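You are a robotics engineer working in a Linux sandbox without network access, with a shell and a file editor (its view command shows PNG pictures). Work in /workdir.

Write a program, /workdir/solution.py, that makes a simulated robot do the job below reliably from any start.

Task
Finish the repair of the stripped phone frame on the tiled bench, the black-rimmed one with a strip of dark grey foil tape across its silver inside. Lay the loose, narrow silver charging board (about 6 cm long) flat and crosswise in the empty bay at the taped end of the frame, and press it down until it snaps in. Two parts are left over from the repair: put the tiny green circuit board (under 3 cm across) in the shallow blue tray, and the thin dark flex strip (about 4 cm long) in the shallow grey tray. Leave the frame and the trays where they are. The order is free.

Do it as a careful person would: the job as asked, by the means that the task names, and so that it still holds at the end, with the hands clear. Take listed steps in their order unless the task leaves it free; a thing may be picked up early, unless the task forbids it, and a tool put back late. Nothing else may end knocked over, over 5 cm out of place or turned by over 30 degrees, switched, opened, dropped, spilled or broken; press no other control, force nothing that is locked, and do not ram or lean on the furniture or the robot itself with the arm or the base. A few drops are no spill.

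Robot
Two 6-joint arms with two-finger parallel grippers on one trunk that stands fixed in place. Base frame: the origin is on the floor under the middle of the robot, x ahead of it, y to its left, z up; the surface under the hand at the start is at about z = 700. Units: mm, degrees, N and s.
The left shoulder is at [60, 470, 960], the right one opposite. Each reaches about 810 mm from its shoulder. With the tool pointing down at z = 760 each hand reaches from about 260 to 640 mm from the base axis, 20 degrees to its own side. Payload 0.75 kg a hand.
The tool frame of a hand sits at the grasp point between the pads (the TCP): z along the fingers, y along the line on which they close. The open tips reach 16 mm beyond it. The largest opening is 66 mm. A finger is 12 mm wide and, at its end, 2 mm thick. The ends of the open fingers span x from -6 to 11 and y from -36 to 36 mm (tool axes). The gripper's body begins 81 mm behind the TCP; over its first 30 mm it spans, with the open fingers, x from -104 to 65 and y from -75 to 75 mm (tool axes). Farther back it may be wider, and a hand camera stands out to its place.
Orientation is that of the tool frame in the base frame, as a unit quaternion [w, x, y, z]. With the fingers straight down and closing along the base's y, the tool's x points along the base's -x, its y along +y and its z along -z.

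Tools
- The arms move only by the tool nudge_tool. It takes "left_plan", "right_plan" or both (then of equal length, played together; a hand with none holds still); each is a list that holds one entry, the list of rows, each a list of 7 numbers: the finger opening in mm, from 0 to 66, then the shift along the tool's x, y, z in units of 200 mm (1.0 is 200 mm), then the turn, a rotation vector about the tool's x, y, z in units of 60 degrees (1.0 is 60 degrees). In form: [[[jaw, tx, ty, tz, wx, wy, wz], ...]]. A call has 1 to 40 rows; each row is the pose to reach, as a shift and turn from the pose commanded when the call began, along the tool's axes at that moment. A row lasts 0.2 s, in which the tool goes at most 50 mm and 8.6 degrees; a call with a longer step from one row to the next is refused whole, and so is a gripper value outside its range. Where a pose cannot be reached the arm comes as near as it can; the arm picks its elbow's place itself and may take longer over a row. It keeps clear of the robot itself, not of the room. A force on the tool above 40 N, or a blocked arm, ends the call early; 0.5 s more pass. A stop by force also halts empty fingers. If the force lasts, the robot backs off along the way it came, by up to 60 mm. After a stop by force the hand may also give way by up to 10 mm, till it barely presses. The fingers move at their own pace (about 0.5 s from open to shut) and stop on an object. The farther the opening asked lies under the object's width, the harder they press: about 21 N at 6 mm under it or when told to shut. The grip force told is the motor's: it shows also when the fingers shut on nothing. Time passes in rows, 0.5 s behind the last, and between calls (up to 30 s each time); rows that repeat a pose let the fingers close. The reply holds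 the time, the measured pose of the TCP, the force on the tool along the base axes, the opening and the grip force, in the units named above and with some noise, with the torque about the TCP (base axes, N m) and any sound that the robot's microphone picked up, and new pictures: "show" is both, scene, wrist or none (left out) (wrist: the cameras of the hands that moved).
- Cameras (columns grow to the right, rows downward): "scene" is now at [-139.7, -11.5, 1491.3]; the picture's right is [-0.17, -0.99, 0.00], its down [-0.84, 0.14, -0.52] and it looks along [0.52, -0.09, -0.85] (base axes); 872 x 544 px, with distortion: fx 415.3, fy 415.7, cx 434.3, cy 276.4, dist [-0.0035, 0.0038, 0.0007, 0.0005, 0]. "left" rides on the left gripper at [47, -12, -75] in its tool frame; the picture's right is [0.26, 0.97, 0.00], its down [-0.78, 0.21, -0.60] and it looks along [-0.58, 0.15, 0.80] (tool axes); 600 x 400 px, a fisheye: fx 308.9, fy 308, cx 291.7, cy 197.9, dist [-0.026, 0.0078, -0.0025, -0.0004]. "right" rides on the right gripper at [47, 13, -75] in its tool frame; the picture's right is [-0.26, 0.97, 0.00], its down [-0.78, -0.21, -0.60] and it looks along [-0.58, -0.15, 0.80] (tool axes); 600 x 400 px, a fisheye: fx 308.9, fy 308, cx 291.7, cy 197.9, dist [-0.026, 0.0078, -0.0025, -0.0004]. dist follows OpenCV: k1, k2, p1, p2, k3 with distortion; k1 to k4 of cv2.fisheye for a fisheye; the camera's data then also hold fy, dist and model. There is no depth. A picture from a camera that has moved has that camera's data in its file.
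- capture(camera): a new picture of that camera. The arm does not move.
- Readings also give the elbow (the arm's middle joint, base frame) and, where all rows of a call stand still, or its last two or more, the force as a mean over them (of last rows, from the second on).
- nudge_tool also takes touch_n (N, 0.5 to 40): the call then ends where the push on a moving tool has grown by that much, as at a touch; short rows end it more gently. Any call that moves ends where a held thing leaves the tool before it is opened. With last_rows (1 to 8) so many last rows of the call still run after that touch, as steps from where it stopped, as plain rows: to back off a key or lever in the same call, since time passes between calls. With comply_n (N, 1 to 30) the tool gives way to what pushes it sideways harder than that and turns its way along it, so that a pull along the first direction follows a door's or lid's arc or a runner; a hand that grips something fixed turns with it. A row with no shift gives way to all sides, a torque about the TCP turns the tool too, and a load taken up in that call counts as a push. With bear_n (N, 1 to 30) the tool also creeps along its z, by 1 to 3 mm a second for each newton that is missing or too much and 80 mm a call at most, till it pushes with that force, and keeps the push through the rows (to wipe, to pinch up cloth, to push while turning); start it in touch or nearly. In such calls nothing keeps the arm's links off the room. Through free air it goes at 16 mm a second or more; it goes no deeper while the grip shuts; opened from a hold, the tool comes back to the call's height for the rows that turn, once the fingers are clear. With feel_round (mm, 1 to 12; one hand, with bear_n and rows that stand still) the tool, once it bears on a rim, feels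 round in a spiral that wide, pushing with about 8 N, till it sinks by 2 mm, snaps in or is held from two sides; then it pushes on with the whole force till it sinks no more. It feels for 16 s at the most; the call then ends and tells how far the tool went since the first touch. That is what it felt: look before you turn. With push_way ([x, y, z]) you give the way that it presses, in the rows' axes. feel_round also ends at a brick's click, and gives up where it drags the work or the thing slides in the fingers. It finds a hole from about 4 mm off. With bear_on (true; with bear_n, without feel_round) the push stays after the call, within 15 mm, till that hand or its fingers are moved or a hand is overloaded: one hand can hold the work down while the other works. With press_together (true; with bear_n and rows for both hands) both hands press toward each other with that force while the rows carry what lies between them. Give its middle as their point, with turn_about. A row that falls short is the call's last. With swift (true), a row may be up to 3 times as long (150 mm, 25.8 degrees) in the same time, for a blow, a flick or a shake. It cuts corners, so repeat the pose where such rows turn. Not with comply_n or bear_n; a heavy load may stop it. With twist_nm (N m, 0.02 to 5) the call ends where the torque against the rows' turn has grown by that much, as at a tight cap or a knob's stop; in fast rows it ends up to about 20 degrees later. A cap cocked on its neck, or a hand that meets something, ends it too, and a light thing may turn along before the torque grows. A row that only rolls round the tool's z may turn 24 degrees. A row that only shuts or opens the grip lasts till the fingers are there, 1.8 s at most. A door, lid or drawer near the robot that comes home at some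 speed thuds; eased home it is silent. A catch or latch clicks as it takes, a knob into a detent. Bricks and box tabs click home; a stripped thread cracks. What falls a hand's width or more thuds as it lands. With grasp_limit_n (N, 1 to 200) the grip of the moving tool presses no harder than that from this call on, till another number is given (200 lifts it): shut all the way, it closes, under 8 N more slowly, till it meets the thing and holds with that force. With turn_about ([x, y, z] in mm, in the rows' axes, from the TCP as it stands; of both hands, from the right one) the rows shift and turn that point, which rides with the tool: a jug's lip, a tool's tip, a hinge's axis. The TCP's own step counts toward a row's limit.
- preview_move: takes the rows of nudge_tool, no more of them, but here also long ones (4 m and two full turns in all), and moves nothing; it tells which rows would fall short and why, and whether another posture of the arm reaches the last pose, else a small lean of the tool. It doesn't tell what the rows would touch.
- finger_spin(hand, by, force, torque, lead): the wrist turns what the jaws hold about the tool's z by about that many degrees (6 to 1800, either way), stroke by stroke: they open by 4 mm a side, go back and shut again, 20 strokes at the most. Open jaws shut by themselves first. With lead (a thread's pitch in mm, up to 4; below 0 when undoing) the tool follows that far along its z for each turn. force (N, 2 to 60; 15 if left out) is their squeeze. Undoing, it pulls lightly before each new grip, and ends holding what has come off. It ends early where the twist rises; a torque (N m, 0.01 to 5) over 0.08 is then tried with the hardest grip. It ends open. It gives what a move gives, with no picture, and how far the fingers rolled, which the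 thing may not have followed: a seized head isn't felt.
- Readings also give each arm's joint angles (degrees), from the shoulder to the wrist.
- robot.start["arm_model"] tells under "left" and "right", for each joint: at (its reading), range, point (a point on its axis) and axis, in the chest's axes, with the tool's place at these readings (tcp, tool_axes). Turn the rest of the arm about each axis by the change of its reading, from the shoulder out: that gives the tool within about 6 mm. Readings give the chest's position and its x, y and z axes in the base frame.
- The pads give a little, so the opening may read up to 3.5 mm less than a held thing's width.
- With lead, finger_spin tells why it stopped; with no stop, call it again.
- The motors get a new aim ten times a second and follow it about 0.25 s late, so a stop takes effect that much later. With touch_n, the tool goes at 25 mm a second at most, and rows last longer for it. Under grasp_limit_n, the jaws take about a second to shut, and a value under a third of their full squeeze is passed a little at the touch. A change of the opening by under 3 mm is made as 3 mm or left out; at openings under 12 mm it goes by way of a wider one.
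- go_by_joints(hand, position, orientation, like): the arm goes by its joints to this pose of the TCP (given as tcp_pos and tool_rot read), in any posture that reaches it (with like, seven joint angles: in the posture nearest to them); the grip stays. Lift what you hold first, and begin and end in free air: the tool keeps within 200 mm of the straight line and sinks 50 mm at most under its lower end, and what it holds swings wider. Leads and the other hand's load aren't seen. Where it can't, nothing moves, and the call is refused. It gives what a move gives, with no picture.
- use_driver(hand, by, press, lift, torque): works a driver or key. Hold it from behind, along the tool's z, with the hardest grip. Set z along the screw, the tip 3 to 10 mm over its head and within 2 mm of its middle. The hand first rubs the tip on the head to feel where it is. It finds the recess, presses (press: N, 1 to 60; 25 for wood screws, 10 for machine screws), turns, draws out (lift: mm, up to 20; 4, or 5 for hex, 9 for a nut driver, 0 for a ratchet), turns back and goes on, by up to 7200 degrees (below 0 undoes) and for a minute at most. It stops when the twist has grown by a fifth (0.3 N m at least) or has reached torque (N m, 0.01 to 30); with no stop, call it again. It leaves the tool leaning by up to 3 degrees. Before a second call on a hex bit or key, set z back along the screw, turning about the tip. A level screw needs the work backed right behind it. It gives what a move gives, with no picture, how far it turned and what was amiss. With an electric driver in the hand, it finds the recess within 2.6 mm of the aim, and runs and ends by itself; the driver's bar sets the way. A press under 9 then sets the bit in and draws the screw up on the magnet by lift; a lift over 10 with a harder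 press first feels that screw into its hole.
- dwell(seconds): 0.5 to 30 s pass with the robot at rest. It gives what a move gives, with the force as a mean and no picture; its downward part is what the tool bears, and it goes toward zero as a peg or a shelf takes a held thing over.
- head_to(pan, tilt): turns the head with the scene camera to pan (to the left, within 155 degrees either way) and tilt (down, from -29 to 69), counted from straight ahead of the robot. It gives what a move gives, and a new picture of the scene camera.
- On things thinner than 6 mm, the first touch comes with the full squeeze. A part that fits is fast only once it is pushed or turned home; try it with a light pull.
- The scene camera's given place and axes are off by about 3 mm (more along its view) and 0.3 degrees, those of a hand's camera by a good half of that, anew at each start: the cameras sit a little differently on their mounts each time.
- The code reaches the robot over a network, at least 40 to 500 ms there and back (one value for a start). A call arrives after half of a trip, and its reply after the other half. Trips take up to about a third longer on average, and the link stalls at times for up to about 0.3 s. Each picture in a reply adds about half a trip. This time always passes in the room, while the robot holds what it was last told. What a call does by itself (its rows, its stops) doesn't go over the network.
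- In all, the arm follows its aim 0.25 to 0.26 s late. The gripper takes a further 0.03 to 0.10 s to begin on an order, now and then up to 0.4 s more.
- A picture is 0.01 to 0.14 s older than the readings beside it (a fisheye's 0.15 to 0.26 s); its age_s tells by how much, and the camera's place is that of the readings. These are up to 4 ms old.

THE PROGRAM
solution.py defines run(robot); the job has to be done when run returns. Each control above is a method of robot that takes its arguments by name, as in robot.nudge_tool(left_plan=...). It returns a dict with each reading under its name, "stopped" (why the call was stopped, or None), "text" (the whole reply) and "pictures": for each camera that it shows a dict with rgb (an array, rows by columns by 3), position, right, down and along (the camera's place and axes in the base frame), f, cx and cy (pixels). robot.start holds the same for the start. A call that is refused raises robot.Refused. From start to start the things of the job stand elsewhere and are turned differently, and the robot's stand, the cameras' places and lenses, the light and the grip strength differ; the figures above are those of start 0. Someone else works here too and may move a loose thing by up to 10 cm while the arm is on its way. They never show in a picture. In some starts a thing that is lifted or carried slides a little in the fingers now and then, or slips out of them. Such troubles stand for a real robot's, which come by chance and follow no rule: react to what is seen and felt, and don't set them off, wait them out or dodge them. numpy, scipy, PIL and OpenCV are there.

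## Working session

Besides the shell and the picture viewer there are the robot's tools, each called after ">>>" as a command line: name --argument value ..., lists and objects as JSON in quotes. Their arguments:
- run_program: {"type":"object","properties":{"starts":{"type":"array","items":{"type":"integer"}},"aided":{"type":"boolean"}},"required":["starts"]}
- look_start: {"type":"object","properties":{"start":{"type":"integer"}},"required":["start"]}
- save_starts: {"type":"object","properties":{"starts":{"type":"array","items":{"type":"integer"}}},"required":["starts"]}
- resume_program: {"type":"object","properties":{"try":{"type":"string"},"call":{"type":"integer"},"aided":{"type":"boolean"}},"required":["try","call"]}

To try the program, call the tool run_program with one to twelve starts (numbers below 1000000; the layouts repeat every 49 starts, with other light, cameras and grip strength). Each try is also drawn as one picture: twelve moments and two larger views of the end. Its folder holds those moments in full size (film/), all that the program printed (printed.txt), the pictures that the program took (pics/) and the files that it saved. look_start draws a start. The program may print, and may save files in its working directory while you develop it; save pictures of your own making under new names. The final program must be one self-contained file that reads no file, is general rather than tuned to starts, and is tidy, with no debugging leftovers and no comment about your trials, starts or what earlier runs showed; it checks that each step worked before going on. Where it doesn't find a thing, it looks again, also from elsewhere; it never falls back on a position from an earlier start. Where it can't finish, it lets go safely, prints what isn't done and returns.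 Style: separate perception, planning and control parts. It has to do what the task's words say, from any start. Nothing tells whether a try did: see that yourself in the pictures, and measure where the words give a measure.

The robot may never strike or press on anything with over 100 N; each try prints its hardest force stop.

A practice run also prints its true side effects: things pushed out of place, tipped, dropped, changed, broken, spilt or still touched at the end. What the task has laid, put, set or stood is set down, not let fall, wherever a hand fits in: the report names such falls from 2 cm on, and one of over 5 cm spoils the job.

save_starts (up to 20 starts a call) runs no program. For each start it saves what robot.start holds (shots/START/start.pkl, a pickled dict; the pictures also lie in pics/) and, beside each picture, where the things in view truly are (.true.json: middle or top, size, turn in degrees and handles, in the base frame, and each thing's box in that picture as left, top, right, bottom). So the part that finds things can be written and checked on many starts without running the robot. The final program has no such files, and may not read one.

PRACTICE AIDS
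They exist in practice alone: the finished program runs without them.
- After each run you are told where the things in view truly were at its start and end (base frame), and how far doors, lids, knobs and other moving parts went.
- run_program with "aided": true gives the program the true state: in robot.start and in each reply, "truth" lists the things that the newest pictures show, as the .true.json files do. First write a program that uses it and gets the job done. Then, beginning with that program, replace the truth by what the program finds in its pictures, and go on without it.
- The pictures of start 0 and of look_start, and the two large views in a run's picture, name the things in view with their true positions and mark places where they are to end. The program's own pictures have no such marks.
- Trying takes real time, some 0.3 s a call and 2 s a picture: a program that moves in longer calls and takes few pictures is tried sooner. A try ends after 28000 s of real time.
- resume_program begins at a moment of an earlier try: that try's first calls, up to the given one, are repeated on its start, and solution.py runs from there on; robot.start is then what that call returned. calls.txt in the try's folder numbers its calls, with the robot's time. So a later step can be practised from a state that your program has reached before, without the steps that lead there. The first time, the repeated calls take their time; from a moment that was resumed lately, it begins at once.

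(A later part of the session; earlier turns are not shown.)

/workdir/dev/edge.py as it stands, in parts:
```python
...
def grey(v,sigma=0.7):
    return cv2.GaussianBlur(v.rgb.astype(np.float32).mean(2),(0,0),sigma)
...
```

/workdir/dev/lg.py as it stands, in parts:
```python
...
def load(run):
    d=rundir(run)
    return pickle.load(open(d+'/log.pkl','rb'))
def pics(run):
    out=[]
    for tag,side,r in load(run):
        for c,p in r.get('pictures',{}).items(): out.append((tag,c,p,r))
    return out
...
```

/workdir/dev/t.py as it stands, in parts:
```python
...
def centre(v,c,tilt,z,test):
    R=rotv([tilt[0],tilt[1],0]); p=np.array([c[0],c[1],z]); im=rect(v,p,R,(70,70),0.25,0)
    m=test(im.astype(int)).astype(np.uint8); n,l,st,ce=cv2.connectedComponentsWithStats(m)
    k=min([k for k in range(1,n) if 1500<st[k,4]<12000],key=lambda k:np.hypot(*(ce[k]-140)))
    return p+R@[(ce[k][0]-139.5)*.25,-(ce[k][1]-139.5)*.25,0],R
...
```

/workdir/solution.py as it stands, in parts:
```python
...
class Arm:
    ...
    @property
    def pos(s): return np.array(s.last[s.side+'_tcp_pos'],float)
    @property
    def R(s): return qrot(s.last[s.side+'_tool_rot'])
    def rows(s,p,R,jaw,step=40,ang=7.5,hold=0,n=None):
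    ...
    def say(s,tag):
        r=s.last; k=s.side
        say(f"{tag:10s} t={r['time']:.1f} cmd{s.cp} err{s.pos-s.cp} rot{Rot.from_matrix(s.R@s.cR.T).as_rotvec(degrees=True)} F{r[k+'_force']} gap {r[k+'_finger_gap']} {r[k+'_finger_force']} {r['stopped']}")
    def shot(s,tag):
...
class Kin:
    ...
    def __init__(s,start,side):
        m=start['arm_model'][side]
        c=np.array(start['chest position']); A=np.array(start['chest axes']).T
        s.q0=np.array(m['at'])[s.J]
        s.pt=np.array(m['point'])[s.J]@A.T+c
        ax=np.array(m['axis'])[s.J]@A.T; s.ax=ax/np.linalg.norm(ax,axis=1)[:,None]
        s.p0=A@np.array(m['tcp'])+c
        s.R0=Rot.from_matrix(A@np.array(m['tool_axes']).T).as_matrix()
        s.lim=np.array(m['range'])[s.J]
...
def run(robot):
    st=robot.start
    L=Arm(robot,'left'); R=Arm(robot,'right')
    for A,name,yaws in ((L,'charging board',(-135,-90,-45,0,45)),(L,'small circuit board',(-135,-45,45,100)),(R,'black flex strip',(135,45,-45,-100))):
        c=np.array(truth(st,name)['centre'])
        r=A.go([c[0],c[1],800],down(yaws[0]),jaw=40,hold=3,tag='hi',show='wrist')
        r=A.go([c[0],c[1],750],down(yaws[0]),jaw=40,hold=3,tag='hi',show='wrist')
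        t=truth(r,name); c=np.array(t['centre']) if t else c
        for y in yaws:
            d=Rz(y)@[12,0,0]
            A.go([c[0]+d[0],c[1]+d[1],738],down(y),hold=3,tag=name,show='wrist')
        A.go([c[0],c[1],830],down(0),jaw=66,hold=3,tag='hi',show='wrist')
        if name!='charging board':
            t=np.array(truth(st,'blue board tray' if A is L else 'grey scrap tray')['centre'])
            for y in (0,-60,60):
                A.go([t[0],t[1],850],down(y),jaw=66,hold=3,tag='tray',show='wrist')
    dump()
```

View /workdir/pics/a.png

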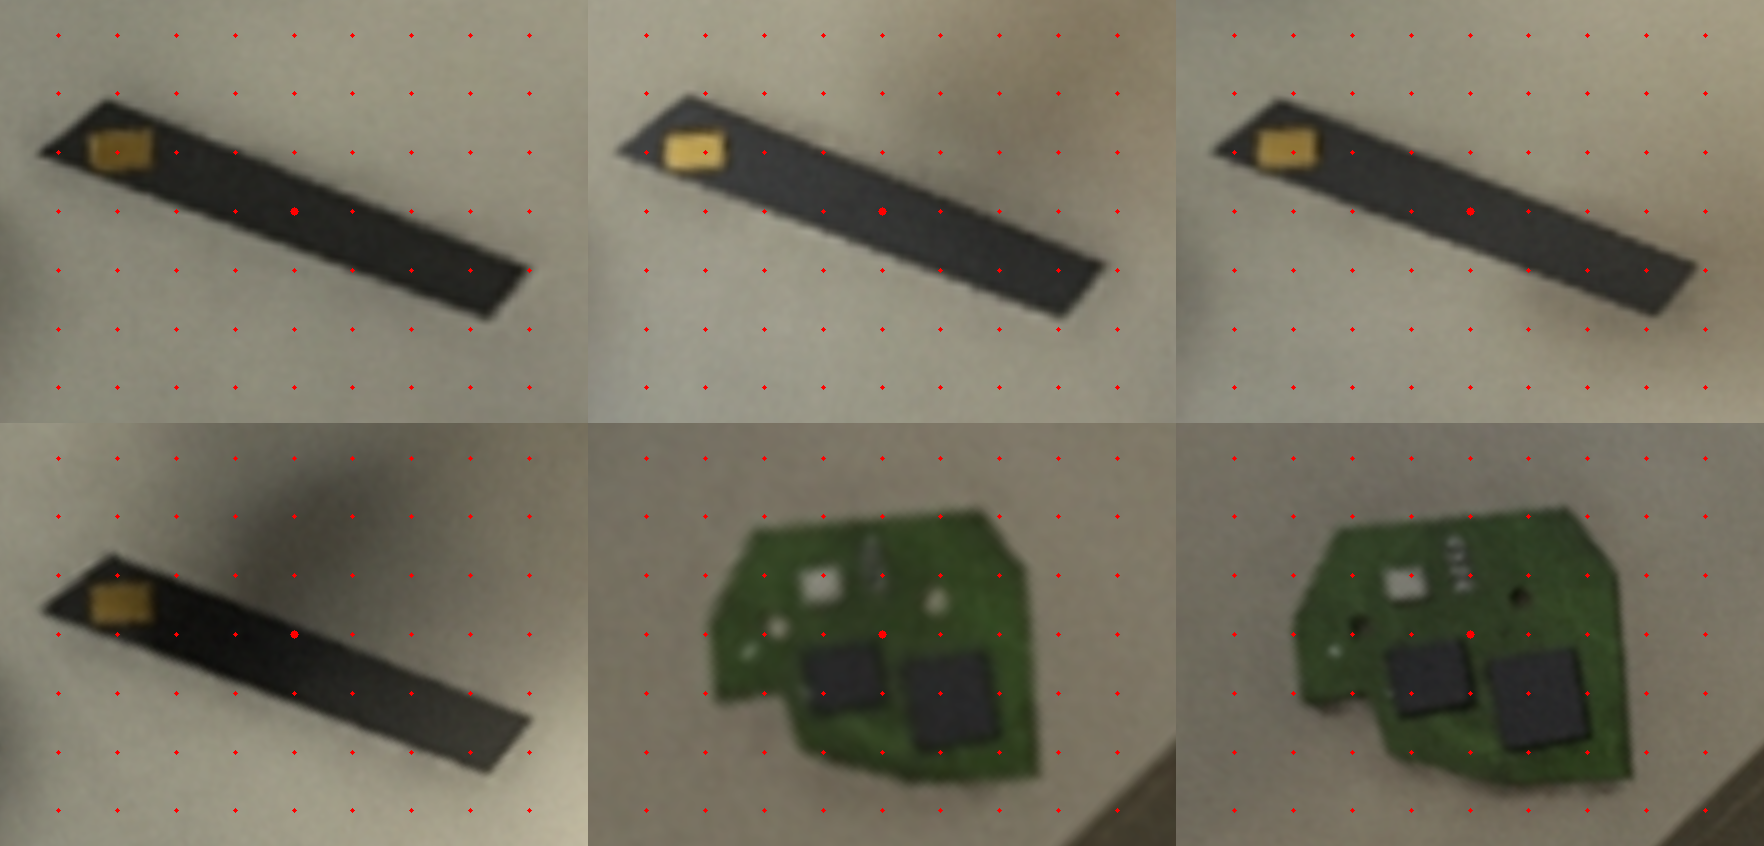

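```bash
cd /workdir; mkdir -p src; cat > src/a_head.py <<'E'
"""Finish the phone repair: snap the charging board into the frame and sort the two left-over parts.

Units are mm, degrees and N. Places are in the base frame, with the bench as a level plane.
The file has five parts: geometry, shapes, perception, planning and control; the job comes last.
"""
from dataclasses import dataclass

import cv2
import numpy as np
from scipy.ndimage import map_coordinates
from scipy.spatial.transform import Rotation

BENCH_Z = 700.0
TIP = np.array([3.8, 0.0, 16.0])   # middle between the fingers' ends, in the tool frame
TIP_HALF = 4.9                     # half the length of a finger's end along the tool's x
UP = np.array([0.0, 0.0, 1.0])


# ------------------------------------------------------------------ geometry

def turn(vector):
    """Rotation matrix of a rotation vector in degrees."""
    return cv2.Rodrigues(np.radians(np.asarray(vector, float)))[0]


def turn_vector(rot):
    return Rotation.from_matrix(rot).as_rotvec(degrees=True)


def yawed(angle):
    return turn([0.0, 0.0, angle])


def heading(angle):
    return yawed(angle)[:, 0]


def wrap(angle, period=360.0):
    return (angle + period / 2) % period - period / 2


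def hand_rotation(yaw, lean=0.0):
    """Fingers down, closing across the heading yaw; lean tips them forward along that heading."""
    return yawed(yaw) @ turn([0.0, -lean, 0.0]) @ np.diag([-1.0, 1.0, -1.0])


def tip_drop(lean):
    """How far the lowest corner of a leaning finger lies under the middle of its end."""
    return TIP_HALF * abs(np.sin(np.radians(lean)))


E
cat > src/b_shapes.py <<'E'
# ------------------------------------------------------------------ shapes

class Shape:
    """Straight edges of a thing in its own frame, each running with the darker side on its left.

    An edge is (start, end, foot, top): an upright wall that shows its foot to a camera on its
    bright side and its top to any other. Flat edges have foot == top.
    """

    def __init__(self, name, edges, outline, spacing, period=360.0):
        self.name, self.period = name, period
        self.outline = np.array(outline, float)
        self.radius = np.linalg.norm(self.outline, axis=1).max()
        rows = []
        for start, end, foot, top in edges:
            start, end = np.array(start, float), np.array(end, float)
            length = np.linalg.norm(end - start)
            margin = min(0.8 * spacing, 0.25 * length) / length
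            for part in np.linspace(margin, 1 - margin, max(2, int(length / spacing))):
                rows.append([*(start + part * (end - start)), *((end - start) / length), foot, top])
        rows = np.array(rows)
        self.spots, self.ways, self.foot, self.top = rows[:, :2], rows[:, 2:4], rows[:, 4], rows[:, 5]

    def edges(self, eye):
        """Points on the edges as an eye in the thing's frame sees them, and their directions."""
        to_eye = eye[:2] - self.spots
        outside = to_eye[:, 0] * self.ways[:, 1] - to_eye[:, 1] * self.ways[:, 0] > 0
        points = np.column_stack([self.spots, np.where(outside, self.foot, self.top)])
        return points, np.column_stack([self.ways, np.zeros(len(points))])


def ring(corners, foot, top):
    """The edges of a dark polygon whose corners run anticlockwise."""
    return [(a, b, foot, top) for a, b in zip(corners, corners[1:] + corners[:1])]


def box(x0, x1, y0, y1):
    return [(x0, y0), (x1, y0), (x1, y1), (x0, y1)]


def rounded_box(half_x, half_y, corner, top):
    x, y = half_x - corner, half_y - corner
    return [((-x, -half_y), (x, -half_y), 0, top), ((half_x, -y), (half_x, y), 0, top),
            ((x, half_y), (-x, half_y), 0, top), ((-half_x, y), (-half_x, -y), 0, top)]


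STRIP_OUTLINE = [(-21.8, -3.0), (18.3, -2.7), (20.0, 2.7), (-18.0, 3.2)]
GREEN_OUTLINE = [(-14.5, 2.4), (-14.6, -4.9), (-8.7, -4.8), (-7.5, -9.6), (1.7, -12.9),
                 (13.0, -13.1), (12.9, 4.3), (9.0, 10.1), (-10.4, 9.7)]
BOARD_EDGES = [((-28, -7.9), (11.2, -7.9)), ((11.2, -7.9), (11.2, -2.3)), ((11.2, -2.3), (20.2, -2.3)),
               ((20.2, -2.3), (20.2, -7.9)), ((20.2, -7.9), (28, -7.9)), ((31, -5.5), (31, 5.5)),
               ((28, 7.9), (5, 7.9)), ((-5, 7.9), (-28, 7.9)), ((-31, 5.5), (-31, -5.5))]
RIM_EDGES = [((-68, -36), (68, -36)), ((75, -28), (75, 28)), ((68, 36), (-52, 36)), ((-75, -5), (-75, -28))]

STRIP = Shape("flex strip", ring(STRIP_OUTLINE, 0.0, 0.8), STRIP_OUTLINE, 1.0)
GREEN = Shape("green board", ring(GREEN_OUTLINE, 0.0, 1.0), GREEN_OUTLINE, 1.0)
BOARD = Shape("charging board", [(a, b, 0.0, 1.5) for a, b in BOARD_EDGES], box(-31, 31, -8, 8), 1.2)
FRAME = Shape("phone frame", ring(box(-46.9, -28.9, -27.9, 27.9), 1.2, 1.2) * 2
              + [(a, b, 0.0, 4.5) for a, b in RIM_EDGES], box(-75, 75, -36, 36), 4.0)
BLUE_TRAY = Shape("blue tray", rounded_box(95, 65, 12, 24.0), box(-95, 95, -65, 65), 5.0, 180.0)
GREY_TRAY = Shape("grey tray", rounded_box(95, 65, 12, 24.0), box(-95, 95, -65, 65), 5.0, 180.0)


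class Fingers:
    """The outline of both fingertips at one opening, in the tool frame."""

    def __init__(self, gap):
        self.gap = gap

    def edges(self, eye):
        points, ways = [], []
        for side in (1, -1):
            y = self.gap / 2
            lines = [((8.7, y, 16), (-1.1, y, 16)), ((11.7, y + 8.4, 1), (8.7, y + 2.1, 16))]
            if abs(side * y - eye[1]) > 8:
                lines.append(((-1.1, y, 16), (-6.3, y + 1.4, 1)))
            for start, end in np.array(lines) * [1, side, 1]:
                points.append(start + np.linspace(0.12, 0.88, 10)[:, None] * (end - start))
                ways.append(np.tile(side * (end - start) / np.linalg.norm(end - start), (10, 1)))
        return np.vstack(points), np.vstack(ways)

    def solids(self):
        """Corners of convex bodies that cover the fingers."""
        y = self.gap / 2
        blade = [(8.7, y, 16), (-1.1, y, 16), (8.7, y + 2.1, 16), (-1.1, y + 2.1, 16),
                 (19, y + 23, -34), (19, y + 2, -34), (-18.5, y + 4, -34), (-18.5, y + 23, -34)]
        root = [(x, y + out, z) for x in (-30, 21) for out in (2, 33) for z in (-36, -70)]
        return [np.array(body, float) * [1, side, 1] for body in (blade, root) for side in (1, -1)]


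@dataclass
class Place:
    """Where a thing lies: its origin, its heading and the height of its underside."""
    shape: Shape
    x: float
    y: float
    yaw: float
    z: float = BENCH_Z

    @property
    def origin(self):
        return np.array([self.x, self.y, self.z])

    def point(self, x=0.0, y=0.0, z=0.0):
        return self.origin + yawed(self.yaw) @ [x, y, z]

    def local(self, points):
        return (np.asarray(points, float) - self.origin) @ yawed(self.yaw)

    def clearance(self, points):
        """Level distance from points to the thing's bounding box; negative inside it."""
        low, high = self.shape.outline.min(0), self.shape.outline.max(0)
        local = self.local(points)[..., :2]
        over = np.maximum(low - local, local - high)
        return np.linalg.norm(np.maximum(over, 0), axis=-1) + np.minimum(over.max(-1), 0)


E
cat > src/c_percept.py <<'E'
# ------------------------------------------------------------------ perception

class Picture:
    """One camera picture with its lens model and the camera's pose as the robot tells it."""

    def __init__(self, data):
        self.rgb = np.asarray(data["rgb"])
        self.grey = cv2.GaussianBlur(self.rgb.astype(np.float32).mean(2), (0, 0), 0.7)
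        self.eye = np.array(data["position"], float)
        axes = np.array([data["right"], data["down"], data["along"]], float).T
        self.axes = Rotation.from_matrix(axes).as_matrix()
        self.focal = np.array([data["f"], data.get("fy", data["f"])])
        self.centre = np.array([data["cx"], data["cy"]])
        self.dist = np.array(data["dist"], float)
        self.fisheye = data["model"] == "fisheye"
        self.hidden = np.zeros(self.grey.shape, np.uint8)
        if self.fisheye:
            rows, cols = np.indices(self.grey.shape)
            self.hidden[np.hypot(cols - self.centre[0], rows - self.centre[1]) > 0.985 * self.focal[0]] = 1

    def lens(self, points):
        """Pixels of points given in the camera's own frame."""
        x, y, z, k = points[..., 0], points[..., 1], points[..., 2], self.dist
        if self.fisheye:
            radius = np.maximum(np.hypot(x, y), 1e-9)
            angle = np.arctan2(radius, z)
            gain = angle * np.polyval([*k[3::-1], 1.0], angle ** 2) / radius
            u, v = x * gain, y * gain
        else:
            x, y = x / np.maximum(z, 1.0), y / np.maximum(z, 1.0)
            square = x * x + y * y
            gain = np.polyval([k[4], k[1], k[0], 1.0], square)
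            u = x * gain + 2 * k[2] * x * y + k[3] * (square + 2 * x * x)
            v = y * gain + 2 * k[3] * x * y + k[2] * (square + 2 * y * y)
        return np.stack([u, v], -1) * self.focal + self.centre

    def pixels(self, points):
        return self.lens((np.asarray(points, float) - self.eye) @ self.axes)

    def shows(self, pixels):
        return map_coordinates(self.hidden, pixels.T[::-1], order=0, cval=1) == 0

    def hide(self, corners):
        """Mask a convex body whose corners are given in the camera's own frame."""
        parts = np.linspace(0, 1, 8)[:, None, None, None]
        wires = (corners[:, None] * parts + corners[None] * (1 - parts)).reshape(-1, 3)
        hull = cv2.convexHull(np.clip(self.lens(wires), -3000, 3000).round().astype(np.int32))
        cv2.fillConvexPoly(self.hidden, hull, 1)
        cv2.polylines(self.hidden, [hull], True, 1, 5)

    def top_view(self, middle, half, step, z):
        """The level plane at height z seen from above: colours, what is visible, and the grid's offsets."""
        offsets = np.arange(-int(half / step), int(half / step) + 1) * step
        xs, ys = np.meshgrid(middle[0] + offsets, middle[1] + offsets)
        at = self.pixels(np.dstack([xs, ys, np.full_like(xs, z)])).astype(np.float32)
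        colours = cv2.remap(self.rgb, at, None, cv2.INTER_LINEAR)
        hidden = cv2.remap(self.hidden, at, None, cv2.INTER_NEAREST, borderValue=1)
        return colours, cv2.dilate(hidden, np.ones((3, 3), np.uint8)) == 0, offsets

    def colours(self, points):
        """Colours at those of the points that are visible."""
        at = self.pixels(points)
        at = at[self.shows(at)].round().astype(int)
        return self.rgb[at[:, 1], at[:, 0]].astype(float)


def find_steps(picture, pixels, normals, reach):
    """Along each normal, the offset and the height of the strongest step from dark to bright."""
    offsets = np.arange(-reach - 1, reach + 1.01, 0.5)
    at = pixels[:, None] + offsets[None, :, None] * normals[:, None]
    profile = map_coordinates(picture.grey, [at[..., 1], at[..., 0]], order=1, mode="nearest")
    slope, offsets = profile[:, 2:] - profile[:, :-2], offsets[1:-1]
    best = np.argmax((slope * np.exp(-0.35 * (offsets / reach) ** 2))[:, 1:-1], 1) + 1
    before, peak, after = (slope[np.arange(len(best)), best + k] for k in (-1, 0, 1))
    shift = 0.5 * (before - after) / np.minimum(before - 2 * peak + after, -1e-6)
    return offsets[best] + 0.5 * np.clip(shift, -1, 1), np.where((peak >= before) & (peak >= after), peak, 0.0)


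@dataclass
class Fit:
    values: np.ndarray
    covariance: np.ndarray
    seen: float      # share of the shape's edge points that the picture shows
    matched: float   # share of those that lie on an edge of the picture


def fit_edges(picture, shape, pose, values, covariance, reaches):
    """Adjust values, with a Gaussian prior, until the shape's edges lie on those of the picture.

    pose(values) gives the shape's rotation and origin in the camera's frame.
    """
    prior, values, stiffness = values.copy(), values.copy(), np.linalg.inv(covariance)

    def project(trial, points):
        rot, origin = pose(trial)
        return picture.lens(points @ rot.T + origin)

    for reach in reaches:
        rot, origin = pose(values)
        points, ways = shape.edges(-rot.T @ origin)
        pixels = project(values, points)
        along = project(values, points + 0.1 * ways) - pixels
        normals = along[:, ::-1] * [-1, 1] / np.linalg.norm(along, axis=1, keepdims=True)
        offsets, heights = find_steps(picture, pixels, normals, reach)
        seen = picture.shows(pixels)
        used = seen & (heights > 2.5)
        found = pixels + offsets[:, None] * normals
        slopes = np.array([((project(values + 1e-3 * unit, points) - pixels) * normals).sum(1) / 1e-3
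                           for unit in np.eye(len(values))]).T
        scale = max(0.35, reach / 4)
        for _ in range(5):
            misses = ((project(values, points) - found) * normals).sum(1)
            weights = used / (1 + (misses / scale) ** 2) / (2 * scale) ** 2
            information = slopes.T @ (slopes * weights[:, None]) + stiffness
            values -= np.linalg.solve(information, slopes.T @ (weights * misses) + stiffness @ (values - prior))
    matched = (used & (np.abs(misses) < 0.7)).sum() / max(seen.sum(), 1)
    return Fit(values, np.linalg.inv(information), seen.mean(), matched)


def candidates(picture, shape, middle, radius, yaws, step, z=BENCH_Z, count=4):
    """The places within radius of middle where the shape's edges agree best with a top view."""
    half = int(shape.radius / step) + 2
    rise = float(np.median(shape.top))
    colours, visible, offsets = picture.top_view(middle, radius + (half + 1) * step, step, z + rise)
    level = np.log(cv2.GaussianBlur(colours.astype(np.float32).mean(2), (0, 0), 0.9) + 10)
    slope = np.dstack([cv2.Sobel(level, -1, 1, 0), cv2.Sobel(level, -1, 0, 1)]) / 8
    field = slope * visible[..., None] / (np.linalg.norm(slope, axis=2, keepdims=True) + 0.03)
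    scores = []
    for yaw in yaws:
        rot = yawed(yaw)[:2, :2]
        cells, ways = np.round(shape.spots @ rot.T / step).astype(int) + half, shape.ways @ rot.T
        kernel = np.zeros((2 * half + 1, 2 * half + 1, 2), np.float32)
        np.add.at(kernel, (cells[:, 1], cells[:, 0]), ways[:, ::-1] * [1, -1] / len(ways))
        scores.append(cv2.matchTemplate(field.astype(np.float32), kernel, cv2.TM_CCORR))
    scores, places = np.array(scores), []
    near = max(2, int(0.25 * shape.radius / step))
    for _ in range(count):
        k, row, col = np.unravel_index(scores.argmax(), scores.shape)
        if scores[k, row, col] < 0.12:
            break
        places.append(Place(shape, middle[0] + offsets[col + half], middle[1] + offsets[row + half], yaws[k], z))
        alike = np.abs(wrap(yaws - yaws[k])) < 30
        scores[alike, max(0, row - near):row + near + 1, max(0, col - near):col + near + 1] = 0
    return places


class HandEye:
    """A hand camera, and the running estimate of how far the hand truly lies from its readings.

    The error is a shift of the fingertips and a turn about them. Every thing that is seen lying
    on the level bench tells the tilt and the height of the hand, and so improves it.
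    """

    def __init__(self, side, start):
        picture = Picture(start["pictures"][side])
        tcp, rot = tool_reading(start, side)
        self.side = side
        self.mount_eye, self.mount_axes = rot.T @ (picture.eye - tcp), rot.T @ picture.axes
        self.error = np.zeros(6)
        self.covariance = np.diag(np.square([1.0, 1.0, 5.0, 3.0, 3.0, 3.0]))
        self.last_tip = tcp

    def calibrate(self, replies):
        """Find the camera's true place on the hand from the fingertips in these replies' pictures."""
        eye, covariance, matched = self.mount_eye, np.eye(3) * 16.0, 0.0
        for reply in replies:
            fit = fit_edges(Picture(reply["pictures"][self.side]), Fingers(reply[self.side + "_finger_gap"]),
                            lambda values: (self.mount_axes.T, -self.mount_axes.T @ values),
                            eye, covariance, (14, 9, 5, 3, 2, 2) if matched == 0 else (2, 2))
            if fit.matched > 0.7:
                eye, covariance, matched = fit.values, fit.covariance, max(matched, fit.matched)
        self.mount_eye = eye
        return matched > 0

    def true_pose(self, tip, rot, error=None):
        error = self.error if error is None else error
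        return tip + error[:3], turn(error[3:]) @ rot

    def read_pose(self, tip, rot):
        return tip - self.error[:3], turn(self.error[3:]).T @ rot

    def picture(self, reply):
        """The hand's picture in a reply, with the fingers masked."""
        picture = Picture(reply["pictures"][self.side])
        picture.read_rot = picture.axes @ self.mount_axes.T
        picture.read_tip = np.array(reply[self.side + "_tcp_pos"]) + picture.read_rot @ TIP
        for body in Fingers(reply[self.side + "_finger_gap"]).solids():
            picture.hide((body - self.mount_eye) @ self.mount_axes)
        way = np.linalg.norm(picture.read_tip - self.last_tip) / 100
        self.last_tip = picture.read_tip
        self.covariance = self.covariance + np.diag(
            np.square([0.05, 0.05, 0.5, 0.08, 0.08, 0.1]) + way * np.square([0.1, 0.1, 1.5, 0.3, 0.3, 0.3]))
        self.aim(picture)
        return picture

    def camera_pose(self, picture, error):
        tip, rot = self.true_pose(picture.read_tip, picture.read_rot, error)
        return tip + rot @ (self.mount_eye - TIP), rot @ self.mount_axes

    def aim(self, picture):
        picture.eye, picture.axes = self.camera_pose(picture, self.error)

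    def fit(self, picture, guess, reaches, slack=(8.0, 8.0, 6.0)):
        """Fit the hand's error and the place of a level thing together; nothing is kept yet."""
        def pose(values):
            eye, axes = self.camera_pose(picture, values[:6])
            return axes.T @ yawed(values[8]), axes.T @ ([values[6], values[7], guess.z] - eye)

        covariance = np.diag(np.square([0.0] * 6 + list(slack)))
        covariance[:6, :6] = self.covariance
        fit = fit_edges(picture, guess.shape, pose, np.r_[self.error, guess.x, guess.y, guess.yaw], covariance, reaches)
        return Place(guess.shape, *fit.values[6:], guess.z), fit

    def keep(self, picture, fit):
        self.error, self.covariance = fit.values[:6], fit.covariance[:6, :6]
        self.aim(picture)


def tool_reading(reply, side):
    w, x, y, z = reply[side + "_tool_rot"]
    return np.array(reply[side + "_tcp_pos"], float), Rotation.from_quat([x, y, z, w]).as_matrix()


E
cat > src/d_kin.py <<'E'
# ------------------------------------------------------------------ planning

class Chain:
    """Kinematics of one arm, from its six moving joints to the fingertips."""

    MOVING = [0, 1, 3, 4, 5, 6]

    def __init__(self, side, start):
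        model = start["arm_model"][side]
        chest, frame = np.array(start["chest position"]), np.array(start["chest axes"]).T
        self.home = np.array(model["at"])[self.MOVING]
        self.limits = np.array(model["range"])[self.MOVING]
        self.points = np.array(model["point"])[self.MOVING] @ frame.T + chest
        axes = np.array(model["axis"])[self.MOVING] @ frame.T
        self.axes = axes / np.linalg.norm(axes, axis=1, keepdims=True)
        self.rot = Rotation.from_matrix(frame @ np.array(model["tool_axes"]).T).as_matrix()
        self.tip = frame @ model["tcp"] + chest + self.rot @ TIP
        self.shoulder = self.points[1]

    def forward(self, joints):
        """The fingertips' place, the tool's rotation, and their slopes per degree of each joint."""
        rot, shift, axes, points = np.eye(3), np.zeros(3), [], []
        for axis, point, angle in zip(self.axes, self.points, joints - self.home):
            axes.append(rot @ axis)
            points.append(rot @ point + shift)
            step = turn(axis * angle)
            shift, rot = shift + rot @ (point - step @ point), rot @ step
        tip, axes = rot @ self.tip + shift, np.array(axes)
        return tip, rot @ self.rot, np.vstack([np.radians(np.cross(axes, tip - np.array(points))).T, axes.T])

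    def inverse(self, tip, rot, seed):
        """The joint angles next to seed that reach the pose, or None."""
        joints = np.array(seed, float)
        for _ in range(40):
            at, facing, slopes = self.forward(joints)
            miss = np.r_[tip - at, turn_vector(rot @ facing.T)]
            if np.abs(miss).max() < 2e-3:
                return joints
            step = np.linalg.solve(slopes.T @ slopes + 1e-3 * np.eye(6), slopes.T @ miss)
            joints += step * min(1.0, 15 / np.abs(step).max())
        return None

    def posture(self, tip, rot):
        """The elbow-up joint angles for a pose with the fingers roughly down, or None."""
        at, facing, _ = self.forward(self.home)
        bearing = [np.degrees(np.arctan2(*(point - self.shoulder)[1::-1])) for point in (at, tip)]
        seed = np.array([self.home[0] + self.axes[0, 2] * wrap(bearing[1] - bearing[0]), 40, 90, 0, 50, 0])
        facing = self.forward(seed)[1]
        seed[5] = np.sign(self.axes[5] @ self.rot[:, 2]) * np.degrees(
            np.arctan2(rot[:, 0] @ facing[:, 1], rot[:, 0] @ facing[:, 0]))
        joints = self.inverse(tip, rot, seed)
        if joints is not None:
            joints[5] = wrap(joints[5])
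        return joints


E
cat > src/f_control.py <<'E'
# ------------------------------------------------------------------ control

class Trouble(Exception):
    """A step did not work out."""


class Arm:
    """One arm, moved so that it ends where it is meant to in spite of its soft, sticky joints.

    Each joint only follows once its aim leads by LAG. A move adds that lead in the direction of
    travel and takes it away again at the end, so that the arm rests without creeping.
    """

    LAG = np.array([0.10, 1.08, 0.42, 0.14, 0.17, 0.12])    # degrees
    GIVE = np.array([0.28, 0.38, 0.24, 1.0, 0.5, 1.5])      # degrees per N m

    def __init__(self, robot, side):
        self.robot, self.side = robot, side
        self.chain, self.eye = Chain(side, robot.start), HandEye(side, robot.start)
        self.read(robot.start)
        self.aim = self.joints.copy()
        self.sag = np.array([0.0, -0.4, 0.0, 0.0, 0.0, 0.0])
        self.jaw = 66.0

    def read(self, reply):
        self.reply = reply
        tcp, self.read_rot = tool_reading(reply, self.side)
        self.read_tip = tcp + self.read_rot @ TIP
        told = np.array(reply[self.side + "_joint angles"])[Chain.MOVING]
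        exact = self.chain.inverse(self.read_tip, self.read_rot, told)
        self.joints = told if exact is None else exact
        self.gap = reply[self.side + "_finger_gap"]
        self.force = np.array(reply.get(self.side + "_mean force") or reply[self.side + "_force"], float)

    @property
    def tip(self):
        return self.eye.true_pose(self.read_tip, self.read_rot)[0]

    @property
    def rot(self):
        return self.eye.true_pose(self.read_tip, self.read_rot)[1]

    def play(self, aims, show=False, **options):
        """Send one row for each set of joint aims; tell whether all of them were played."""
        while aims:
            tip, rot, _ = self.chain.forward(self.aim)
            rows = []
            for aim in aims[:40]:
                to_tip, to_rot, _ = self.chain.forward(aim)
                shift, spin = rot.T @ (to_tip - to_rot @ TIP - tip + rot @ TIP), turn_vector(rot.T @ to_rot)
                if np.linalg.norm(spin) > 160:
                    break
                rows.append([float(self.jaw), *(shift / 200).tolist(), *(spin / 60).tolist()])
            self.aim, aims = aims[len(rows) - 1], aims[len(rows):]
            if show and not aims:
                options["show"] = "wrist"
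            self.read(self.robot.nudge_tool(**{self.side + "_plan": [rows]}, **options))
            if self.reply["stopped"]:
                self.aim = self.joints.copy()
                return False
        return True

    def route(self, tip, rot, pace):
        """Joint angles along the straight way from here to a pose, the present ones first."""
        tip, rot = self.eye.read_pose(tip, rot)
        goal = self.chain.posture(tip, rot)
        if goal is None:
            raise Trouble("a pose is out of the arm's reach")
        count = int(max(np.linalg.norm(tip - self.read_tip) / pace, np.abs(goal - self.joints)[3:].max() / 5.0,
                        np.linalg.norm(turn_vector(rot @ self.read_rot.T)) / 5.0)) + 1
        way = [self.joints]
        for part in np.arange(1, count + 1) / count:
            blend = self.joints + part * (goal - self.joints)
            joints = self.chain.inverse(self.read_tip + part * (tip - self.read_tip), self.chain.forward(blend)[1], blend)
            way.append(blend if joints is None else joints)
        return np.array(way)

    def leads(self, way):
        """The aims that take the joints along a way, the lead first."""
        steps = np.diff(way, axis=0)
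        lead = self.LAG * np.clip(steps * len(steps) / 0.06, -1, 1)
        return [way[0] + self.sag + 0.8 * lead[0]] + list(way[1:] + self.sag + lead)

    def move(self, tip, rot, pace=16.0, show=False):
        """Go straight to a pose, pace mm in each row, and rest there."""
        way = self.route(tip, rot, pace)
        aims = self.leads(way)
        done = self.play(aims + [aims[-1]] * 3 + [way[-1] + self.sag], show)
        if done and np.linalg.norm(way[-1] - way[0]) < 8:
            moved = np.abs(self.joints - way[0]) > 0.12
            self.sag = self.sag + 0.4 * moved * np.clip(way[-1] - self.joints, -0.3, 0.3)
        return done

    def settle(self, tip, rot, within=0.5, pace=16.0):
        """Go to a pose and correct till the fingertips are within so many mm of it."""
        for _ in range(6):
            self.move(tip, rot, pace)
            trace("settle", self.side, self.tip - tip, turn_vector(self.rot @ rot.T), self.sag, self.force, self.reply["stopped"])
            if np.linalg.norm(self.tip - tip) < within and np.linalg.norm(turn_vector(self.rot @ rot.T)) < within + 0.1:
                return True
        return False

    def press(self, tip, rot, force, pace=2.0, **options):
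        """Go down to a pose that touches something, and bear on it with about so many N."""
        way = self.route(tip, rot, pace)
        torques = np.degrees(self.chain.forward(way[-1])[2][:3].T @ (-force * UP)) / 1000
        aims = self.leads(way)
        count = int(force / 2.5) + 1
        aims += [aims[-1] + self.GIVE * torques * k / count for k in range(1, count + 1)]
        return self.play(aims + [aims[-1]] * 3, **options)

    def grip(self, jaw, **options):
        self.jaw = jaw
        return self.play([self.aim] * 6, **options)

    def look(self):
        self.read(self.robot.capture(camera=self.side))
        return self.eye.picture(self.reply)


E
cat > dev/dbg.py <<'E'
import pickle as _pk
np.set_printoptions(precision=2, suppress=True, linewidth=200)
LOG=[]
def trace(*a):
    a=[round(float(x),2) if isinstance(x,(float,np.floating)) else (f'{x.shape.name}({x.x:.1f},{x.y:.1f},{x.yaw:.1f})' if isinstance(x,Place) else x) for x in a]
    print(f'[{len(LOG)}]',*a,file=open('say.txt','a'))
def truth(r,name):
    for t in r.get('truth',[]):
        if t['name']==name: return t
class Spy:
    def __init__(s,robot): s._r=robot; s.start=robot.start; s.Refused=robot.Refused; LOG.append(('start',None,robot.start))
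    def __getattr__(s,n):
        f=getattr(s._r,n)
        def g(**kw):
            r=f(**kw); LOG.append((n,kw,r))
            if r.get('stopped'): trace('STOPPED',r['stopped'])
            extra=[l for l in r.get('text','').split('\n') if 'sound' in l or 'click' in l or 'heard' in l]
            if extra: trace('SOUND',extra)
            return r
        return g
def dump(): _pk.dump(LOG,open('log.pkl','wb'))
E
cat > dev/e1.py <<'E'
def see(A,shape,c,rad,yaws,step,reaches=(4,3,2,1.5),pic=None):
    pic=pic or A.look(); best=None
    for g in candidates(pic,shape,c,rad,yaws,step):
        pl,fit=A.eye.fit(pic,g,reaches)
        if best is None or fit.matched*fit.seen>best[1].matched*best[1].seen: best=(pl,fit)
    if best is None: trace('none',shape.name); return None
    pl,fit=best
    if fit.matched>0.5: A.eye.keep(pic,fit)
    trace('see',pl,fit.seen,fit.matched,A.eye.error,np.sqrt(np.diag(A.eye.covariance))[2:],'tip',A.tip)
    return pl
def run(robot):
    robot=Spy(robot)
    try: main(robot)
    finally: dump()
def main(robot):
    st=robot.start
    for side,name,shape,tray,tshape,gp,gy,width in (('right','black flex strip',STRIP,'grey scrap tray',GREY_TRAY,(0,0),0,6),('left','small circuit board',GREEN,'blue board tray',BLUE_TRAY,(0,-1.5),90,28)):
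        A=Arm(robot,side)
        t=truth(st,tray); c=np.array(truth(st,name)['centre'])
        A.move(np.array([c[0],c[1],800.]),hand_rotation(0),show=True); r1=A.reply
        A.grip(30,show=True); trace('calib',A.eye.calibrate([r1,A.reply]),A.eye.mount_eye)
        A.grip(66)
        A.move(np.array([t['centre'][0]-70,t['centre'][1],830.]),hand_rotation(0))
        see(A,tshape,t['centre'],25,t['yaw']+np.arange(-8,9,2.),2.0,(7,5,4,3,2,1.5))
        A.move(np.array([c[0],c[1],780.]),hand_rotation(0))
        pic=A.look()
        see(A,tshape,t['centre'],25,t['yaw']+np.arange(-8,9,2.),2.0,(7,5,4,3,2,1.5),pic)
        pl=see(A,shape,c,110,np.arange(0,360,8.),1.0,pic=pic)
        A.jaw=width+14
        for h in (40,15,15,5):
            yaw=wrap(pl.yaw+gy,180)
            A.settle(pl.point(*gp,h),hand_rotation(yaw),0.5 if h<20 else 2)
            pl=see(A,shape,pl.origin,110 if h>5 else 10,np.arange(0,360,8.),1.0)
        A.press(pl.point(*gp,0),hand_rotation(yaw),4)
        trace('pressed',A.tip-pl.point(*gp,0),A.force)
        pl=see(A,shape,pl.origin,5,pl.yaw+np.arange(-8,9,4.),0.7)
        A.grip(0,grasp_limit_n=8,show=True); trace('shut',A.gap,A.reply[side+'_finger_force'],A.tip-pl.point(*gp,0),A.force)
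        A.move(A.tip+25*UP,A.rot,pace=3,show=True); trace('lifted',A.gap,truth(A.reply,name))
        A.move(A.tip+50*UP,A.rot,pace=8,show=True); trace('lifted',A.gap,truth(A.reply,name))
E
cat src/a_* src/b_* src/c_* src/d_* src/f_* dev/dbg.py dev/e1.py > solution.py; python3 -c "
import solution as S,pickle,numpy as np
st=pickle.load(open('shots/7/start.pkl','rb'))
for side in('left','right'):
    c=S.Chain(side,st)
    for y in (0,90,-120): print(c.posture(np.array([330,0.,720]),S.hand_rotation(y,10)))
print(S.hand_rotation(0,10))
"
```

```text
[ 63.28  52.39  70.46 -11.12  53.16  69.62]
[ 61.8   62.39  49.75  -4.81  76.7  153.24]
[ 56.95  52.39  70.46  11.11  53.12 -69.45]
[ 63.29  52.42  70.4  -11.11  53.19  69.6 ]
[ 58.24  50.16  75.13   7.22  46.45 -36.42]
[  60.12   63.71   47.05    0.02   79.19 -179.94]
[[-0.98  0.    0.17]
 [ 0.    1.    0.  ]
 [-0.17  0.   -0.98]]
```

>>> run_program --starts '[15]' --aided true

```text
start 15: the program crashed; ended at 14 s after 5 calls; force stops 0; side effects: none; picture: runs/007_start15/film.png
truly, at the start (base frame, mm): stripped phone frame middle [381.0, -30.0, 703.0], turned 8.0 degrees; small circuit board middle [320.0, 182.0, 701.0], turned 50.0 degrees; board tray top [474.0, 194.0, 702.0], turned -85.0 degrees; black flex strip middle [375.0, -238.0, 701.0], turned -36.0 degrees; scrap tray top [436.0, -359.0, 702.0], turned 166.0 degrees; grey scrap tray middle [436.0, -359.0, 712.0], turned 166.0 degrees; blue board tray middle [474.0, 194.0, 712.0], turned -85.0 degrees; charging board middle [370.0, 30.0, 702.0], turned -90.0 degrees; foil tape tail middle [341.0, -15.0, 702.0], turned to 0.2 degrees (shut 0.0, open 100.0); foil tape tail middle [343.0, -31.0, 702.0], turned to -0.2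 degrees (shut 0.0, open 100.0); gold phone back cover middle [809.0, -318.0, 961.0], turned -147.0 degrees; foil tape strip middle [346.0, -51.0, 702.0], turned 8.0 degrees; dark phone frame middle [821.0, -342.0, 955.0], turned -152.0 degrees; empty red can middle [566.0, 354.0, 768.0], turned -132.0 degrees; narrow charger lead tip middle [593.0, -543.0, 703.0], turned 179.0 degrees; wide charger lead tip middle [659.0, -518.0, 703.0], turned 135.0 degrees
truly, at the end (base frame, mm): stripped phone frame middle [381.0, -30.0, 703.0], turned 8.0 degrees; small circuit board middle [320.0, 182.0, 701.0], turned 50.0 degrees; board tray top [474.0, 194.0, 702.0], turned -85.0 degrees; black flex strip middle [375.0, -238.0, 701.0], turned -36.0 degrees; scrap tray top [436.0, -359.0, 702.0], turned 166.0 degrees; grey scrap tray middle [436.0, -359.0, 712.0], turned 166.0 degrees; blue board tray middle [474.0, 194.0, 712.0], turned -85.0 degrees; charging board middle [370.0, 30.0, 702.0], turned -90.0 degrees; foil tape tail middle [341.0, -15.0, 702.0], turned to 0.2 degrees (shut 0.0, open 100.0); foil tape tail middle [343.0, -31.0, 702.0], turned to -0.2 degrees (shut 0.0, open 100.0); foil tape strip middle [346.0, -51.0, 702.0], turned 8.0 degrees; near board catch middle [323.0, -70.0, 703.0], slid to -0.0 (shut 0.0, open 1.0); empty red can middle [566.0, 354.0, 768.0], turned -132.0 degrees; wide charger lead tip middle [659.0, -518.0, 703.0], turned 135.0 degrees; white backlight panel middle [667.0, 226.0, 713.0], turned -128.0 degrees; steel alcohol dish middle [432.0, -702.0, 716.0], turned -90.0 degrees
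truly, parts that move: foil tape tail turns from 0 (shut) to 100 (open) degrees: 0.2 at the start, 0.2 to 0.2 on the way, 0.2 at the end; foil tape tail turns from 0 (shut) to 100 (open) degrees: -0.2 at the start, -0.2 to -0.2 on the way, -0.2 at the end; near board catch slides from 0 (shut) to 1 (open) mm: -0 at the start, -0 to -0 on the way, -0 at the end; far board catch slides from 0 (shut) to 1 (open) mm: -0 at the start, -0 to -0 on the way, -0 at the end
Traceback (most recent call last):
  File "solution.py", line 601, in run
    try: main(robot)
         ~~~~^^^^^^^
  File "solution.py", line 612, in main
    see(A,tshape,t['centre'],25,t['yaw']+np.arange(-8,9,2.),2.0,(7,5,4,3,2,1.5))
    ~~~^^^^^^^^^^^^^^^^^^^^^^^^^^^^^^^^^^^^^^^^^^^^^^^^^^^^^^^^^^^^^^^^^^^^^^^^^
  File "solution.py", line 590, in see
    pic=pic or A.look(); best=None
               ~~~~~~^^
  File "solution.py", line 564, in look
    self.read(self.robot.capture(camera=self.side))
    ~~~~~~~~~^^^^^^^^^^^^^^^^^^^^^^^^^^^^^^^^^^^^^^
  File "solution.py", line 474, in read
    tcp, self.read_rot = tool_reading(reply, self.side)
                         ~~~~~~~~~~~~^^^^^^^^^^^^^^^^^^
  File "solution.py", line 388, in tool_reading
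    w, x, y, z = reply[side + "_tool_rot"]
                 ~~~~~^^^^^^^^^^^^^^^^^^^^
KeyError: 'right_tool_rot'
```

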